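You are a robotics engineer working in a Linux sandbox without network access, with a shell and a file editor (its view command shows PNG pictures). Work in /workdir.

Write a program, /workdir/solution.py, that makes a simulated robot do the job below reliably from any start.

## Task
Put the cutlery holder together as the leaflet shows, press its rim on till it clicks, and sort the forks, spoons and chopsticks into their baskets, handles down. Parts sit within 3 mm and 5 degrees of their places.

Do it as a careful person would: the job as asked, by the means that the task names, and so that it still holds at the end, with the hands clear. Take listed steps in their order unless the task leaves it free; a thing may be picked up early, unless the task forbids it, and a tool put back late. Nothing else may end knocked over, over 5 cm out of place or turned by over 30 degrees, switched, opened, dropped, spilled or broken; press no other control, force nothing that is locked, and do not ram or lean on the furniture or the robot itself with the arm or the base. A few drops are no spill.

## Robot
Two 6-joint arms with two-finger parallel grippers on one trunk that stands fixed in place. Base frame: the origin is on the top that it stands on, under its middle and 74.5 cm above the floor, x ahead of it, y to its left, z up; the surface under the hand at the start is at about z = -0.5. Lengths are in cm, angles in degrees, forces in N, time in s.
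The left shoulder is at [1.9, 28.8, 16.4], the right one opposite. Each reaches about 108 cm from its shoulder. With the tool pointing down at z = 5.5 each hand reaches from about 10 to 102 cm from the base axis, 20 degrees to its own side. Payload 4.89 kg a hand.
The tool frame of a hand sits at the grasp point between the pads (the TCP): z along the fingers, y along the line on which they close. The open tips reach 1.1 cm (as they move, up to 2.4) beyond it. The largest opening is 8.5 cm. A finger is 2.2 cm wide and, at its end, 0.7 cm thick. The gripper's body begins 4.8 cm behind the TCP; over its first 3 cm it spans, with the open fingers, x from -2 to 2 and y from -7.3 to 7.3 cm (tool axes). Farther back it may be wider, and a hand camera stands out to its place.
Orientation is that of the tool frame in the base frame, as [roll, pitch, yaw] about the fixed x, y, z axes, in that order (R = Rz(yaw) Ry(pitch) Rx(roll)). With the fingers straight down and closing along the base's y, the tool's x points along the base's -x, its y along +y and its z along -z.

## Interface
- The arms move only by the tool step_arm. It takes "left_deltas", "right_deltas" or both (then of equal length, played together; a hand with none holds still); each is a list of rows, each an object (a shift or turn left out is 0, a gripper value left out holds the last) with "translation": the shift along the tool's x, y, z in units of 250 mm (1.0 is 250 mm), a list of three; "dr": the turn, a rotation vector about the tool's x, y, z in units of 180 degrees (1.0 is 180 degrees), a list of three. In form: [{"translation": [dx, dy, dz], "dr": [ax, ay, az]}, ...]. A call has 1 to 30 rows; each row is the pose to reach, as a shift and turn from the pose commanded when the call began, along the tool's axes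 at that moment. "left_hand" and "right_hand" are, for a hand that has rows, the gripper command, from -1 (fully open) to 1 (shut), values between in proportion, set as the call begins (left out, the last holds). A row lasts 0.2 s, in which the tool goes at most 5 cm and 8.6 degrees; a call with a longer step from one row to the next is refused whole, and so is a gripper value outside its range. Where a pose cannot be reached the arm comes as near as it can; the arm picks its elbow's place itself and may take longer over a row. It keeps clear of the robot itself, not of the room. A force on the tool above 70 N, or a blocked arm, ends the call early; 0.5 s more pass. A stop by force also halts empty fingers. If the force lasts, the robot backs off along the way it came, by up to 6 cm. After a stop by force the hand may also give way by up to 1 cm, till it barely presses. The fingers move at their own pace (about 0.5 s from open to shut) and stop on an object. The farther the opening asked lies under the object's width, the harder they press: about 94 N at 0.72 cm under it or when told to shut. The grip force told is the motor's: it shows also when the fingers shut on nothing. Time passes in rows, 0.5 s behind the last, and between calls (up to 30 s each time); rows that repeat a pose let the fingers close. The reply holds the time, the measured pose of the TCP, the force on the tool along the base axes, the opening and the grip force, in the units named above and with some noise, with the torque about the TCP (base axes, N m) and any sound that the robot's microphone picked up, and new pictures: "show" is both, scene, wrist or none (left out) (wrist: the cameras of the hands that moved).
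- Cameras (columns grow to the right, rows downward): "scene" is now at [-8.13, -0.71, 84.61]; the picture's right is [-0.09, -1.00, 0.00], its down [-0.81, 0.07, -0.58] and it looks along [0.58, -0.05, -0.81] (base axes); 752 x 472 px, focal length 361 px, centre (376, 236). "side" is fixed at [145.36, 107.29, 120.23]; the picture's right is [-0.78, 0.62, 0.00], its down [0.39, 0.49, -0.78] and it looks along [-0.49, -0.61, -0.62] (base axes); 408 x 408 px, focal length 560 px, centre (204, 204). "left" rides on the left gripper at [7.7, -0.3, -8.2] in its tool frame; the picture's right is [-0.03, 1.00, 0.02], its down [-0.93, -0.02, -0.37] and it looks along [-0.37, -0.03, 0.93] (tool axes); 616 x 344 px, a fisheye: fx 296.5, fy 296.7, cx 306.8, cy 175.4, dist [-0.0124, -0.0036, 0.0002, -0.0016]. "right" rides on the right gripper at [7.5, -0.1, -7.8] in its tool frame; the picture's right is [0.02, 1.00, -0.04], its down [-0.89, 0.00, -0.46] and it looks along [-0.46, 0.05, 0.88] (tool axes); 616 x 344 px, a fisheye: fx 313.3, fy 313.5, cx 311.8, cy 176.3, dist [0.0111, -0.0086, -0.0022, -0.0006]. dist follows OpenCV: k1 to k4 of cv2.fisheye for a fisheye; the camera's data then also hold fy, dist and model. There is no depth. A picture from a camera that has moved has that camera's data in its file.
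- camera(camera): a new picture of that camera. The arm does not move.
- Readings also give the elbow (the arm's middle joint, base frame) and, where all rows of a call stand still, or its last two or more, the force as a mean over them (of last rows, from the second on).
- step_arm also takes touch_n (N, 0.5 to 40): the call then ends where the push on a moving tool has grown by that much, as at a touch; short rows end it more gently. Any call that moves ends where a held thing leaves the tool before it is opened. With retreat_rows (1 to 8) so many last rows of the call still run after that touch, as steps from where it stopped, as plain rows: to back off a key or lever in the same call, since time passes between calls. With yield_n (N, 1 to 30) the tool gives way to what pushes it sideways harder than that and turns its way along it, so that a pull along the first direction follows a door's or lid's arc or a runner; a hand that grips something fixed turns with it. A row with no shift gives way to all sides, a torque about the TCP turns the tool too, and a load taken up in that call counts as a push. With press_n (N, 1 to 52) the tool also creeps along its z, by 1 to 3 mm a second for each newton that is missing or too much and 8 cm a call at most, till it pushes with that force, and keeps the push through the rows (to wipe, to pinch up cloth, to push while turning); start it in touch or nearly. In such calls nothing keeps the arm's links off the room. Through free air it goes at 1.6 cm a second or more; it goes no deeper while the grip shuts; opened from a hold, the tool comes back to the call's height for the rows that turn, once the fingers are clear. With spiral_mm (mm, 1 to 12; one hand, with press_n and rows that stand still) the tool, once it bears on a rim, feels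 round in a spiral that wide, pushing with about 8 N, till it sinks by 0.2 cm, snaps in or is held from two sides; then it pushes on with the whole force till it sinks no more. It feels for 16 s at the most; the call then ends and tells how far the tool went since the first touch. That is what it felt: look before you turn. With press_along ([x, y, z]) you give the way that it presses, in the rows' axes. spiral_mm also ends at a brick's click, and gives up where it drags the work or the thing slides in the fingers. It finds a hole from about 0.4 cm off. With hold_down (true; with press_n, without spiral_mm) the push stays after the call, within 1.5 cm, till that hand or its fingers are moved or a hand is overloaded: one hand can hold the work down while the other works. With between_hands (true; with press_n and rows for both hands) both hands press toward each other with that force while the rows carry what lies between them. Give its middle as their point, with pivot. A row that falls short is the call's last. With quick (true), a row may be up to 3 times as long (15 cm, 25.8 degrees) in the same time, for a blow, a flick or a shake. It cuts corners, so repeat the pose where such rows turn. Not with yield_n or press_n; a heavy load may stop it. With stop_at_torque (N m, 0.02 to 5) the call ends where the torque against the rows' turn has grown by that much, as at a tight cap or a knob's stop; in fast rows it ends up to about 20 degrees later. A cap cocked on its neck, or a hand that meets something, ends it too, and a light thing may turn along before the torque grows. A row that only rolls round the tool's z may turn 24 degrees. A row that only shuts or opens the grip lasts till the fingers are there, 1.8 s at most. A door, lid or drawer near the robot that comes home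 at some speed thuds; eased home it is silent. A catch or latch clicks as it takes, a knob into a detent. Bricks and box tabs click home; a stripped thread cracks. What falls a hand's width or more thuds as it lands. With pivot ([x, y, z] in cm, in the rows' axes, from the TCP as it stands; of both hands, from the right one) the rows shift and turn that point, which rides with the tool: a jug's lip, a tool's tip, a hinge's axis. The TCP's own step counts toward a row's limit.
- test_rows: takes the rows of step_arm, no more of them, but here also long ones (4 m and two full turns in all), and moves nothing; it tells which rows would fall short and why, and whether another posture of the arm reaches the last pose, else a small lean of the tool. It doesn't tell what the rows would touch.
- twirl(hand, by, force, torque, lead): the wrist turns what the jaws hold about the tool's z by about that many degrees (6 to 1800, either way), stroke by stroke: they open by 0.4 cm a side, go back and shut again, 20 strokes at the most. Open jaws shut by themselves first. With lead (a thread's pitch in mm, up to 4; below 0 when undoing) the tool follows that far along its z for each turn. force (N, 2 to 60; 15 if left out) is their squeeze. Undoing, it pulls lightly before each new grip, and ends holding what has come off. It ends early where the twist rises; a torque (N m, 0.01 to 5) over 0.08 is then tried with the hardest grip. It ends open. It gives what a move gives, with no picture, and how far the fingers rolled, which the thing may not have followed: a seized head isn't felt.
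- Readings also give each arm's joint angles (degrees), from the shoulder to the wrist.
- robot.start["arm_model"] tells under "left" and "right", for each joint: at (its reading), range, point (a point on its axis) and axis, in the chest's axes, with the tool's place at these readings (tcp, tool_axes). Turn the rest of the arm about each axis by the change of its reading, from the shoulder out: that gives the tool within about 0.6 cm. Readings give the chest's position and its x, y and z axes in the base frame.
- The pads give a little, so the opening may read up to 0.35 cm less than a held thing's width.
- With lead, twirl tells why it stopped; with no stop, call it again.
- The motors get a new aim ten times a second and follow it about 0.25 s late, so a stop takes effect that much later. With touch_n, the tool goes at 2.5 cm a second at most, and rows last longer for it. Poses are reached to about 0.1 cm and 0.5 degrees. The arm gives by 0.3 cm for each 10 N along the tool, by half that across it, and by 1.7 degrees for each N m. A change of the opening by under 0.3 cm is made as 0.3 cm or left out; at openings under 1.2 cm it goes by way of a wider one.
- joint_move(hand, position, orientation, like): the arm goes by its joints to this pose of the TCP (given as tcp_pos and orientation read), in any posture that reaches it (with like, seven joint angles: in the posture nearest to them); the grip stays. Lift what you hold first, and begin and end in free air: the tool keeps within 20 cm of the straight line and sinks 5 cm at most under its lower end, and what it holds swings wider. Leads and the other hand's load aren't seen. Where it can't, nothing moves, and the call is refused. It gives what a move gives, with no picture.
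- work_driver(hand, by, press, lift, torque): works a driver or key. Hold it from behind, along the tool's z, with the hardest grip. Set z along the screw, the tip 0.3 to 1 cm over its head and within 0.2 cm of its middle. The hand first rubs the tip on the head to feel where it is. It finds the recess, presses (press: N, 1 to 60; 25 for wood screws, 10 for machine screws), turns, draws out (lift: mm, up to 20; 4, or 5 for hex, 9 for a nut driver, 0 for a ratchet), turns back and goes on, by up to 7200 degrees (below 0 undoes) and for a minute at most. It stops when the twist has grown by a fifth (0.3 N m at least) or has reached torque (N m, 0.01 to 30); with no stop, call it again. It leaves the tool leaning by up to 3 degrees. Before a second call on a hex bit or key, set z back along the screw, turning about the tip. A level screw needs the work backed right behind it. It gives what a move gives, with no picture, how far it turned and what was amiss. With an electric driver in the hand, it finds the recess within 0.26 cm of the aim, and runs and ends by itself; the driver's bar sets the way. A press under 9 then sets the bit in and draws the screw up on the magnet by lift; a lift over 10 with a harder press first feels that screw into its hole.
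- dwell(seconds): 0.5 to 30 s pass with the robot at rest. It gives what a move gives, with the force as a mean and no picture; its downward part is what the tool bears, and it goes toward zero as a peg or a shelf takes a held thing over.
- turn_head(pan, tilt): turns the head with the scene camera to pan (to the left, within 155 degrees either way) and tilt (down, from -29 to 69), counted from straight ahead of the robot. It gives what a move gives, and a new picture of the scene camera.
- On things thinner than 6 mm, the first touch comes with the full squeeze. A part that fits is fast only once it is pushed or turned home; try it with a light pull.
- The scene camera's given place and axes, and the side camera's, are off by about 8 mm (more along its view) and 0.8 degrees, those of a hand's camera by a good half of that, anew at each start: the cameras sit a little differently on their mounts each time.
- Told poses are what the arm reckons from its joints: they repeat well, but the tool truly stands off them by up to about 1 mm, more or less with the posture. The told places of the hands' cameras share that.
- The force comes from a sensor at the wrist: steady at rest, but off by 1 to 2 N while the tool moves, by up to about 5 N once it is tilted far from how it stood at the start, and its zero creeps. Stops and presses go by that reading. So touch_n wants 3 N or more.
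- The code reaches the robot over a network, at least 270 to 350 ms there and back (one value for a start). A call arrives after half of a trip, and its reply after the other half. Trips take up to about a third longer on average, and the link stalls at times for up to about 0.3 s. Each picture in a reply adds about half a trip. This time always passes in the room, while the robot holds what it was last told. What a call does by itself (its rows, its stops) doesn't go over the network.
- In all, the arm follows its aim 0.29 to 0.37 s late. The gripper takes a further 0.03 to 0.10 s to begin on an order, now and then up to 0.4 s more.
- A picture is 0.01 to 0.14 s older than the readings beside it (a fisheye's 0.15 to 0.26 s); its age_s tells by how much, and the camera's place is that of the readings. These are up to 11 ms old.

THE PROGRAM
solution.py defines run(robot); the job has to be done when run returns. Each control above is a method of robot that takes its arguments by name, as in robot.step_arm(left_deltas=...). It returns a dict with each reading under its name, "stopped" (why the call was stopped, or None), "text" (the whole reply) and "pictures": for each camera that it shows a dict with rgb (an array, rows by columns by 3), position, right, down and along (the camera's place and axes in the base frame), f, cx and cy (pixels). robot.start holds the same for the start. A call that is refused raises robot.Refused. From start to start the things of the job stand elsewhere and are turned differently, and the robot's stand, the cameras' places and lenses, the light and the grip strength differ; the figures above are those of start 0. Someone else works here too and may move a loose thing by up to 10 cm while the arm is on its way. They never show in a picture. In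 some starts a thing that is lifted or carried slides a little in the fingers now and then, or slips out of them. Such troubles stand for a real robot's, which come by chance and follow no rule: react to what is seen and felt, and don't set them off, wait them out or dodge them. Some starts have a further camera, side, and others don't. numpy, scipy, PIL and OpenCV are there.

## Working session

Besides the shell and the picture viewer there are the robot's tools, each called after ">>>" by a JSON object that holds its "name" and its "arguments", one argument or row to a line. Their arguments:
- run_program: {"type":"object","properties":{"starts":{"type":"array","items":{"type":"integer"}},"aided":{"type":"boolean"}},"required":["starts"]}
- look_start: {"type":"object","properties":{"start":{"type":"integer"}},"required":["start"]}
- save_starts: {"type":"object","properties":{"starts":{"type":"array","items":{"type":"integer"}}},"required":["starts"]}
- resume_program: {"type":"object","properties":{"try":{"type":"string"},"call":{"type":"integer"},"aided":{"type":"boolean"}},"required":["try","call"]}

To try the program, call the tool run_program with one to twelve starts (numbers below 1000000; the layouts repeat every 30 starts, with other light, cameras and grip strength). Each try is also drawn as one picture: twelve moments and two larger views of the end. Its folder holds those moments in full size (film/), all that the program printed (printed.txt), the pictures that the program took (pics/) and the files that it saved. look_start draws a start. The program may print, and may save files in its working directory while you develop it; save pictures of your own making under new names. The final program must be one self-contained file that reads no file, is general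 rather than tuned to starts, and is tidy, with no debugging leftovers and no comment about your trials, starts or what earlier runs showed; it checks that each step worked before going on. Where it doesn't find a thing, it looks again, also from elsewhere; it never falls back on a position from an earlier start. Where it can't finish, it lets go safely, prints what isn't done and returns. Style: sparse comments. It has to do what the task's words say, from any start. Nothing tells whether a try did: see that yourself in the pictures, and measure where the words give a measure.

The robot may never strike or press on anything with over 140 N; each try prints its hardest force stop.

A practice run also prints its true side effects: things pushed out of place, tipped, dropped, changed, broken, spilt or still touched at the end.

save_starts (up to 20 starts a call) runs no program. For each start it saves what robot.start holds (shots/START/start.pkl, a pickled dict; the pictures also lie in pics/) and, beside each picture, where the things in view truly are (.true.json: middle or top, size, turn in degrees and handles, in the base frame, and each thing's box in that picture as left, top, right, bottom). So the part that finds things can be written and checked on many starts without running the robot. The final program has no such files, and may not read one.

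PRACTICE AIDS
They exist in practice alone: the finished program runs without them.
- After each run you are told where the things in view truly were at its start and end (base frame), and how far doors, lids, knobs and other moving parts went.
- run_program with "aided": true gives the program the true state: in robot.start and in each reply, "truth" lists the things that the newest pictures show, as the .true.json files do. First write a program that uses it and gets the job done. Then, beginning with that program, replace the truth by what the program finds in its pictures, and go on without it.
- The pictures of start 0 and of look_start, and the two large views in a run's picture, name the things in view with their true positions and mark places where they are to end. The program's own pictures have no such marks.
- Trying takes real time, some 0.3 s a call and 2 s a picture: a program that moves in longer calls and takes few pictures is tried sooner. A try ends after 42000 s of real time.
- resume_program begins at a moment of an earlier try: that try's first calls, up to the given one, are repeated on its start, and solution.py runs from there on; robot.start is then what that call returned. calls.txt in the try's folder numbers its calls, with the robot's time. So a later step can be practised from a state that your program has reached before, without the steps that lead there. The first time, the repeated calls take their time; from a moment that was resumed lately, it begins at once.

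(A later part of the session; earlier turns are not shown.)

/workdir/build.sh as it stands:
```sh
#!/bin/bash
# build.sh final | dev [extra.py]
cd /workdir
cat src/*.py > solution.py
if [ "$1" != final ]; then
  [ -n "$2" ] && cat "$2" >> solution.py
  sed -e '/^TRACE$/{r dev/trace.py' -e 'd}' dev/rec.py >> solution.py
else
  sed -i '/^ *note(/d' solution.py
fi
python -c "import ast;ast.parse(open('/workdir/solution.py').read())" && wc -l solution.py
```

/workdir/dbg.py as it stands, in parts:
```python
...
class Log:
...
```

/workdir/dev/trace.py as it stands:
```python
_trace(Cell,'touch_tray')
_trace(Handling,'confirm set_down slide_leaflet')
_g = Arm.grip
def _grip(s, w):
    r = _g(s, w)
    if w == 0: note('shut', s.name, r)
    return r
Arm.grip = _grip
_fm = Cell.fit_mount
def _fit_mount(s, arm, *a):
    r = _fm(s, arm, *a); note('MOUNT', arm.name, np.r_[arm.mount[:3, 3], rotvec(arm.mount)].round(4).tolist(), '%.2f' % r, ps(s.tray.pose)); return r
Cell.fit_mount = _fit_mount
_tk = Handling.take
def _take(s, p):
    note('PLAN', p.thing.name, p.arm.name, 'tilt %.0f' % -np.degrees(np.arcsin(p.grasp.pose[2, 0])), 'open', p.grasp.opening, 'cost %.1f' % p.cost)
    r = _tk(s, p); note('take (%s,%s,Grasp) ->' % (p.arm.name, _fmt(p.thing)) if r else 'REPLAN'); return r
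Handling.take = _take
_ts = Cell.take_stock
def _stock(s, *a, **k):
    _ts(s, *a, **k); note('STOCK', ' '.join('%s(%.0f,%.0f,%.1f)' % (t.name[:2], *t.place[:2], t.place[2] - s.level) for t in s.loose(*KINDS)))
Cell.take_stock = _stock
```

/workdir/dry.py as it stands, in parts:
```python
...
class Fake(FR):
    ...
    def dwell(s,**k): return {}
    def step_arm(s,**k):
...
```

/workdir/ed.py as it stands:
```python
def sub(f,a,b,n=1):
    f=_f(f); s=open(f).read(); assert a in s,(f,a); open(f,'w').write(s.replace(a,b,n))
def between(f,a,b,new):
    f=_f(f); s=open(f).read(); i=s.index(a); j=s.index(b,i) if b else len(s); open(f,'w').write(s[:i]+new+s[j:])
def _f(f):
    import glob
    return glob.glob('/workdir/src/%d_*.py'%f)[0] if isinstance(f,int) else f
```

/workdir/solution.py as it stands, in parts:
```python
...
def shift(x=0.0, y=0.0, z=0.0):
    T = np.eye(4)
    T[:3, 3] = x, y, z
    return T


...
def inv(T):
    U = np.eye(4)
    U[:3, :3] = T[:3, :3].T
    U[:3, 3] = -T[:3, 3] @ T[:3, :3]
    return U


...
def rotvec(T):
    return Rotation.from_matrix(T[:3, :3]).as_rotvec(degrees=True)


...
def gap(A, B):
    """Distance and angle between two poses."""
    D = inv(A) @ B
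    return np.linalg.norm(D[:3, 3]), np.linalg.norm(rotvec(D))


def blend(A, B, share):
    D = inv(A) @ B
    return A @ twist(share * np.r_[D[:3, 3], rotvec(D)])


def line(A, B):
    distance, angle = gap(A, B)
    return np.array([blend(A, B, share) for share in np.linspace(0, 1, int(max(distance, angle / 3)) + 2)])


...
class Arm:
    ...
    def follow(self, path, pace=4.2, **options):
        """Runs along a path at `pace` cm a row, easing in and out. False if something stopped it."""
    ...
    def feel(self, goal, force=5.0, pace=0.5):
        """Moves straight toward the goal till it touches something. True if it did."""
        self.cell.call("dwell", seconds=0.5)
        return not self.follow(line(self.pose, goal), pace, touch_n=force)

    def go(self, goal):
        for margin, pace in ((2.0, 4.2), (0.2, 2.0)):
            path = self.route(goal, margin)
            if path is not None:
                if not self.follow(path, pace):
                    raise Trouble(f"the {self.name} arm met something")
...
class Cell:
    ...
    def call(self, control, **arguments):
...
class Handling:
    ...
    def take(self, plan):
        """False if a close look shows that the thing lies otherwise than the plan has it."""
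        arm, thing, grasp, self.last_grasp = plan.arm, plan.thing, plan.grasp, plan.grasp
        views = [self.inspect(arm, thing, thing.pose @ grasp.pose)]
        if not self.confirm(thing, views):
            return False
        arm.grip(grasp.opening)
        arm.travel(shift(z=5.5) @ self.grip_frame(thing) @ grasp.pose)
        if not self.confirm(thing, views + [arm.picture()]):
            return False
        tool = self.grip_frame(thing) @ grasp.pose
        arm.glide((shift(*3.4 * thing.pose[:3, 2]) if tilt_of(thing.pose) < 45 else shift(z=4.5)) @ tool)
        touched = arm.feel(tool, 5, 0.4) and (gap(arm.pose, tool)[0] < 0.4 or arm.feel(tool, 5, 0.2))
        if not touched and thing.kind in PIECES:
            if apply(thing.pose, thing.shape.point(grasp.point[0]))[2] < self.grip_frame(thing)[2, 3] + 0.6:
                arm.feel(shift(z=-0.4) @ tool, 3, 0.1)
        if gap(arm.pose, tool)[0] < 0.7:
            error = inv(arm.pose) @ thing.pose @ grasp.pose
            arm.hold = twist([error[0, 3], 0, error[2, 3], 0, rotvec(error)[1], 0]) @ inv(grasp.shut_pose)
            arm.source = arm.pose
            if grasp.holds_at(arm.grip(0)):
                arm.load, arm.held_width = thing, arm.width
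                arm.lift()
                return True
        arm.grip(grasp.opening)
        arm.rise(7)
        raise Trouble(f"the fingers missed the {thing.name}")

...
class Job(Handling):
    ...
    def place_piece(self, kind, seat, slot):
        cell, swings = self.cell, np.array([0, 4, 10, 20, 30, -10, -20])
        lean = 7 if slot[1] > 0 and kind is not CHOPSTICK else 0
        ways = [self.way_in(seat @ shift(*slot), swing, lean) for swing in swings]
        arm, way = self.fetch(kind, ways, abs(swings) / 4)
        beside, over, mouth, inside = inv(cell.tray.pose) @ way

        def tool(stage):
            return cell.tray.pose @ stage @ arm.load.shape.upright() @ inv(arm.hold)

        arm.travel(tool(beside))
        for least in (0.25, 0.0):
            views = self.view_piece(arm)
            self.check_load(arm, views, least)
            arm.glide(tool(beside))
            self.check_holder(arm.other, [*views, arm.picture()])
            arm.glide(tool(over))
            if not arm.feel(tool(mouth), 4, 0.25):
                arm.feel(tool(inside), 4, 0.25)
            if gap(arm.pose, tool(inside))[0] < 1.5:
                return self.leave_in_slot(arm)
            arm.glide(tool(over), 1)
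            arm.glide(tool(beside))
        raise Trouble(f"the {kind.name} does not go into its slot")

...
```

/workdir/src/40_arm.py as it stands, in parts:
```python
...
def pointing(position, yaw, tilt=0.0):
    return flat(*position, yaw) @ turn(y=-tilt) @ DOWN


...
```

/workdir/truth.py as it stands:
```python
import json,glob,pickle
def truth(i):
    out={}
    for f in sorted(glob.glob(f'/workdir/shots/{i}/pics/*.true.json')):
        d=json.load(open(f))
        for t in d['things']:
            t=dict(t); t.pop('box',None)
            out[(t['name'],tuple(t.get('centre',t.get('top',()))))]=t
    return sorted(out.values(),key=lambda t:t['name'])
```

View /workdir/v/a.png

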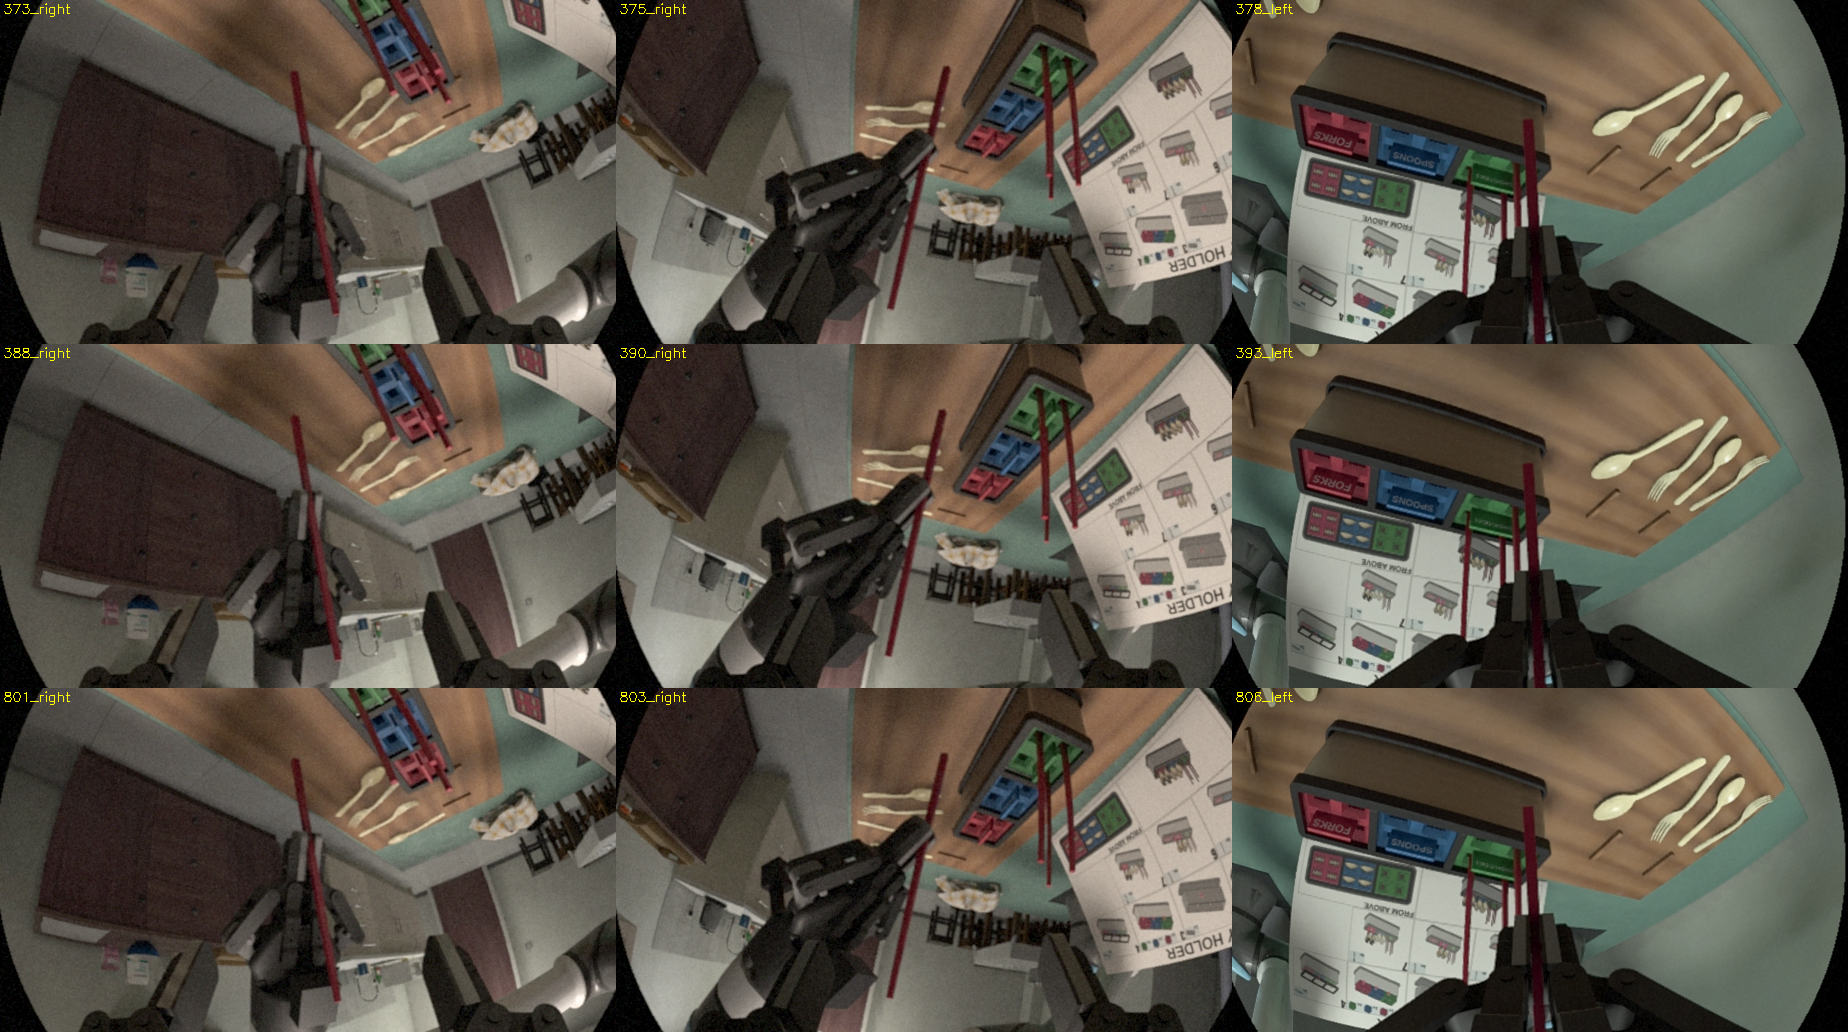

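```bash
cd /workdir && grep -n "PIECES and abs" src/40_arm.py && cat > dev/peek.py <<'E'


def run(robot):
    r = robot.start
    print({k: r[k] for k in r if k.startswith('left_') or k == 'stopped'})
    def pose(r, h):
        T = shift(*r[h + '_tcp_pos']); T[:3, :3] = Rotation.from_euler('xyz', r[h + '_orientation'], degrees=True).as_matrix(); return T
    r = robot.dwell(seconds=1.0)
    print(r['text'][:420])
    def rows(h, a, b, n):
        return {h + '_deltas': [{'translation': (D[:3, 3] / 25).tolist(), 'dr': (rotvec(D) / 180).tolist()} for D in [inv(a) @ blend(a, b, (k + 1) / n) for k in range(n)]]}
    goal = pointing((57, -27, 27), 60, 10)
    for g in (pointing((45, -32, 45), 0, 0), goal):
        r = robot.step_arm(**rows('right', pose(r, 'right'), g, 25))
    robot.dwell(seconds=1.0)
    robot.camera(camera='right'); robot.camera(camera='left')
    for k in range(5):
        a = pose(r, 'left')
        robot.step_arm(**rows('left', a, shift(z=-0.15) @ a, 2))
        r = robot.dwell(seconds=0.5)
        print(r['left_tcp_pos'], r['left_contact_force'], r['left_moment'], r['left_width'])
    robot.camera(camera='right'); robot.camera(camera='left')
E
./build.sh final && cat dev/peek.py >> solution.py
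```

```text
264:        if self.load and self.load.kind in PIECES and abs(self.width - self.held_width) > 0.05:
1991 solution.py
```

>>> {"name": "resume_program", "arguments": {
  "try": "035_start236",
  "call": 337
}}

```text
start 236: the program ran to its end; ended at 815 s after 18 calls; force stops 0; side effects: cutlery set chopstick is still touched; picture: runs/039_start236/film.png
truly, at the start (base frame, cm): steel sleeve middle [69.2, -8.5, 4.8], turned 78.0 degrees; green chopstick basket middle [38.2, -31.3, 5.8], turned -68.0 degrees; red chopstick middle [48.6, -34.9, 1.7], turned 92.0 degrees; red chopstick middle [44.7, -34.9, 1.7], turned 95.0 degrees; red chopstick middle [53.6, 27.9, 1.7], turned -97.0 degrees; red chopstick middle [49.4, 27.7, 1.7], turned -94.0 degrees; blue spoon basket middle [38.8, -44.0, 5.8], turned -41.0 degrees; cream spoon middle [59.1, -40.0, 1.2], turned 10.0 degrees; cream spoon middle [58.8, -27.9, 1.2], turned 148.0 degrees; cream spoon middle [66.2, 13.5, 1.2], turned -154.0 degrees; cream spoon middle [64.3, 36.8, 1.2], turned -4.0 degrees; red fork basket middle [43.3, 21.0, 5.8], turned -4.0 degrees; cream fork middle [59.4, -46.6, 1.2], turned -7.0 degrees; cream fork middle [59.7, -34.9, 1.2], turned -179.0 degrees; cream fork middle [65.6, 19.0, 1.2], turned 18.0 degrees; cream fork middle [67.1, 26.7, 1.2], turned -171.0 degrees
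truly, at the end (base frame, cm): steel sleeve middle [51.6, -3.9, 5.4], turned 85.0 degrees; green chopstick basket middle [50.8, -11.7, 6.4], turned -95.0 degrees; red chopstick middle [52.0, -13.5, 12.2], turned -103.0 degrees; red chopstick middle [49.1, -13.3, 12.2], turned -103.0 degrees; red chopstick middle [49.6, -9.8, 12.2], turned -103.0 degrees; red chopstick middle [52.4, -10.0, 18.8], turned -15.0 degrees; blue spoon basket middle [51.6, -3.9, 6.4], turned -95.0 degrees; cream spoon middle [59.1, -40.0, 1.2], turned 10.0 degrees; cream spoon middle [58.8, -27.9, 1.2], turned 148.0 degrees; cream spoon middle [66.2, 13.5, 1.2], turned -154.0 degrees; cream spoon middle [64.3, 36.8, 1.2], turned -4.0 degrees; red fork basket middle [52.2, 3.8, 6.4], turned -95.0 degrees; cream fork middle [59.4, -46.6, 1.2], turned -7.0 degrees; cream fork middle [59.7, -34.9, 1.2], turned -179.0 degrees; cream fork middle [65.6, 19.0, 1.2], turned 18.0 degrees; cream fork middle [67.1, 26.7, 1.2], turned -171.0 degrees
{'stopped': "stopped in row 4 (left hand): the force on the tool changed by as much as was asked; the commanded pose now lies on the row's line, as far along as the tool got", 'left_tcp_pos': [53.83, -9.36, 18.9], 'left_orientation': [179.6, 34.3, 25.1], 'left_contact_force': [2.4, -1.4, -0.4], 'left_moment': [0.29, 0.11, -0.23], 'left_width': 0.56, 'left_grip_force': 69.6, 'left_joint angles': [26.8, 38.2, 0.0, 62.1, 77.9, 63.4, -133.3], 'left_elbow': [29.19, 29.48, 49.82]}
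clock: 785.1
left_tcp_pos: [53.85, -9.33, 18.95]
left_orientation: [179.6, 34.5, 25.1]
left_contact_force: [1.2, -1.9, -0.7]
left_mean force: [1.13, -1.77, -0.65]
left_moment: [0.25, 0.21, -0.23]
left_width: 0.56
left_grip_force: 69.2
left_joint angles: [26.8, 38.3, 0.0, 62.0, 77.7, 63.2, -133.4]
left_elbow: [29.19, 29.48, 49.82]
right_tcp_pos: [23.31, -28.6, 67.39]
right_orientation: [179.8, 0.1, -179.8]
right_conta
[53.84, -9.39, 18.87] [1.3, -0.4, 1.2] [0.31, 0.15, -0.2] 0.56
[53.84, -9.36, 18.62] [1.2, -2.1, -0.7] [0.27, 0.18, -0.24] 0.56
[53.86, -9.36, 18.53] [1.2, -2.3, -0.9] [0.28, 0.18, -0.24] 0.56
[53.86, -9.35, 18.4] [1.2, -1.9, -0.4] [0.25, 0.14, -0.21] 0.56
[53.84, -9.42, 18.25] [1.1, -0.4, 0.1] [0.31, 0.1, -0.2] 0.56
```

```bash
cd /workdir && cat > /tmp/a.py <<'E'
from dbg import *
import collections
S=collections.defaultdict(list); N=collections.Counter()
for d in sorted(glob.glob('runs/02[89]_*')+glob.glob('runs/03[346]_*')):
    try: L=Log(d)
    except Exception: continue
    r=dict(L.start)
    for n,c in enumerate(L.calls,1):
        if not isinstance(c[2],dict): continue
        if c[0]=='step_arm' and 'touch_n' in c[1]:
            h='left' if 'left_deltas' in c[1] else 'right'; R=Rotation.from_euler('xyz',r[h+'_orientation'],degrees=True).as_matrix()
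            t=np.array(c[1][h+'_deltas'][-1]['translation'])*25; goal=r[h+'_tcp_pos']+R@t
            key=(c[1]['touch_n'],len(c[1][h+'_deltas'])//2*2, r[h+'_grip_force']>10, r[h+'_width']<0.1); N[key]+=1
            if c[2]['stopped'] and 'changed' in c[2]['stopped']: S[key].append((round(float(np.linalg.norm(goal-c[2][h+'_tcp_pos'])),2),d[5:],n))
        r.update(c[2])
for k in sorted(N):
    g=sorted(S[k]); print(k,N[k],len(g),np.percentile([x[0] for x in g],[0,50,95]).round(2) if g else '',[x for x in g[-5:] if x[0]>0.8])
E
./py /tmp/a.py | cut -c1-260
```

```text
(3, 6, False, False) 74 74 [0.19 0.26 0.3 ] []
(4, 14, False, False) 81 0  []
(4, 16, True, False) 559 0  []
(4, 16, True, True) 104 104 [0.47 0.66 0.77] [(0.84, '029_start197', 269)]
(4, 18, True, False) 298 173 [0.06 0.28 0.64] [(0.97, '033_start204', 668), (2.44, '034_start214', 274)]
(4, 18, True, True) 56 56 [1.13 1.19 1.24] [(1.24, '028_start181', 25), (1.24, '029_start191', 25), (1.25, '029_start194', 25), (1.26, '033_start209', 25), (1.26, '036_start266', 25)]
(4, 20, True, False) 406 5 [0.17 0.26 4.07] [(2.61, '033_start205', 316), (4.44, '029_start197', 335)]
(4, 22, True, False) 267 1 [4.49 4.49 4.49] [(4.49, '034_start213', 308)]
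(5, 10, False, False) 1170 6 [0.14 0.22 0.38] []
(5, 14, False, False) 8 0  []
(6, 4, True, False) 15 15 [0.42 0.53 0.9 ] [(0.84, '028_start186', 93), (0.84, '034_start225', 79), (0.85, '028_start186', 82), (1.01, '036_start236', 176)]
(6, 6, True, False) 16 16 [0.53 1.04 1.54] [(1.15, '028_start180', 101), (1.19, '028_start186', 150), (1.22, '034_start213', 77), (1.51, '028_start186', 79), (1.65, '028_start186', 104)]
(6, 8, True, False) 58 58 [0.44 0.58 1.91] [(1.56, '028_start186', 77), (1.91, '028_start186', 88), (1.91, '028_start186', 90), (2.18, '028_start186', 99), (2.19, '028_start186', 101)]
(6, 12, True, False) 52 52 [0.37 0.6  0.65] [(1.05, '036_start236', 174)]
(6, 12, True, True) 112 0  []
(6, 14, True, False) 314 157 [0.31 0.42 0.5 ] []
(15, 2, True, False) 81 0  []
(15, 12, True, False) 72 0  []
(15, 14, True, False) 20 0  []
(15, 16, True, False) 5 0  []
(15, 18, True, False) 23 0  []
```

```bash
cd /workdir && cat > /tmp/a.py <<'E'
from ed import *
sub(40,'''        """Moves straight toward the goal till it touches something. True if it did."""
        self.cell.call("dwell", seconds=0.5)
        return not self.follow(line(self.pose, goal), pace, touch_n=force)
''','''        """Moves straight toward the goal till it touches something. True if it did.

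        The force reading wavers in motion, so after a light touch well short of the goal it tries once more, firmer.
        """
        self.cell.call("dwell", seconds=0.5)
        if self.follow(line(self.pose, goal), pace, touch_n=force):
            return False
        return force >= 6 or gap(self.pose, goal)[0] < 1.4 or self.feel(goal, 7, pace)
''')
sub(60,'''if not arm.feel(tool(mouth), 4, 0.25):''','''if not arm.feel(tool(mouth), 6, 0.25):''')
sub(60,'''< 0.4 or arm.feel(tool, 5, 0.2))''','''< 0.4 or arm.feel(tool, 6, 0.2))''')
E
./py /tmp/a.py && ./build.sh final && awk 'length>120' solution.py | wc -l && diff /tmp/final_035.py solution.py; md5sum solution.py; cp solution.py /tmp/final_040.py; rm -rf /tmp/src_040; cp -r src /tmp/src_040
```

```text
1996 solution.py
0
1039c1039
<         if self.load and (self.width < self.held_width - 0.25 or came_off(reply)):
---
>         if self.load and (self.width < 0.8 * self.held_width - 0.1 or came_off(reply)):
1043c1043
<         if self.load and abs(self.width - self.held_width) > 0.05:
---
>         if self.load and self.load.kind in PIECES and abs(self.width - self.held_width) > 0.05:
1076c1076,1079
<         """Moves straight toward the goal till it touches something. True if it did."""
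---
>         """Moves straight toward the goal till it touches something. True if it did.
> 
>         The force reading wavers in motion, so after a light touch well short of the goal it tries once more, firmer.
>         """
1078c1081,1083
<         return not self.follow(line(self.pose, goal), pace, touch_n=force)
---
>         if self.follow(line(self.pose, goal), pace, touch_n=force):
>             return False
>         return force >= 6 or gap(self.pose, goal)[0] < 1.4 or self.feel(goal, 7, pace)
1395c1400
<     Fingers that come down askew turn the thing square to them as they shut.
---
>     Fingers that come down askew turn a thin thing square to them as they shut; a thick one may stay askew.
1402c1407,1411
<         self.point, self.width, self.opening, self.cost, self.final = point, width, opening, cost + abs(skew) / 3, final
---
>         self.point, self.width, self.opening, self.skew = point, width, opening, skew
>         self.cost, self.final = cost + abs(skew) / 3, final
> 
>     def holds_at(self, width):
>         return max(self.width - 0.45, 0.26) < width < self.width * (1 + abs(self.skew) / 120) + 0.45
1608c1617
<         touched = arm.feel(tool, 5, 0.4) and (gap(arm.pose, tool)[0] < 0.4 or arm.feel(tool, 5, 0.2))
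---
>         touched = arm.feel(tool, 5, 0.4) and (gap(arm.pose, tool)[0] < 0.4 or arm.feel(tool, 6, 0.2))
1616c1625
<             if max(grasp.width - 0.45, 0.26) < arm.grip(0) < grasp.width + 0.45:
---
>             if grasp.holds_at(arm.grip(0)):
1880c1889
<             if not arm.feel(tool(mouth), 4, 0.25):
---
>             if not arm.feel(tool(mouth), 6, 0.25):
e774b708528aac36290ebe13b600ca47  solution.py
```

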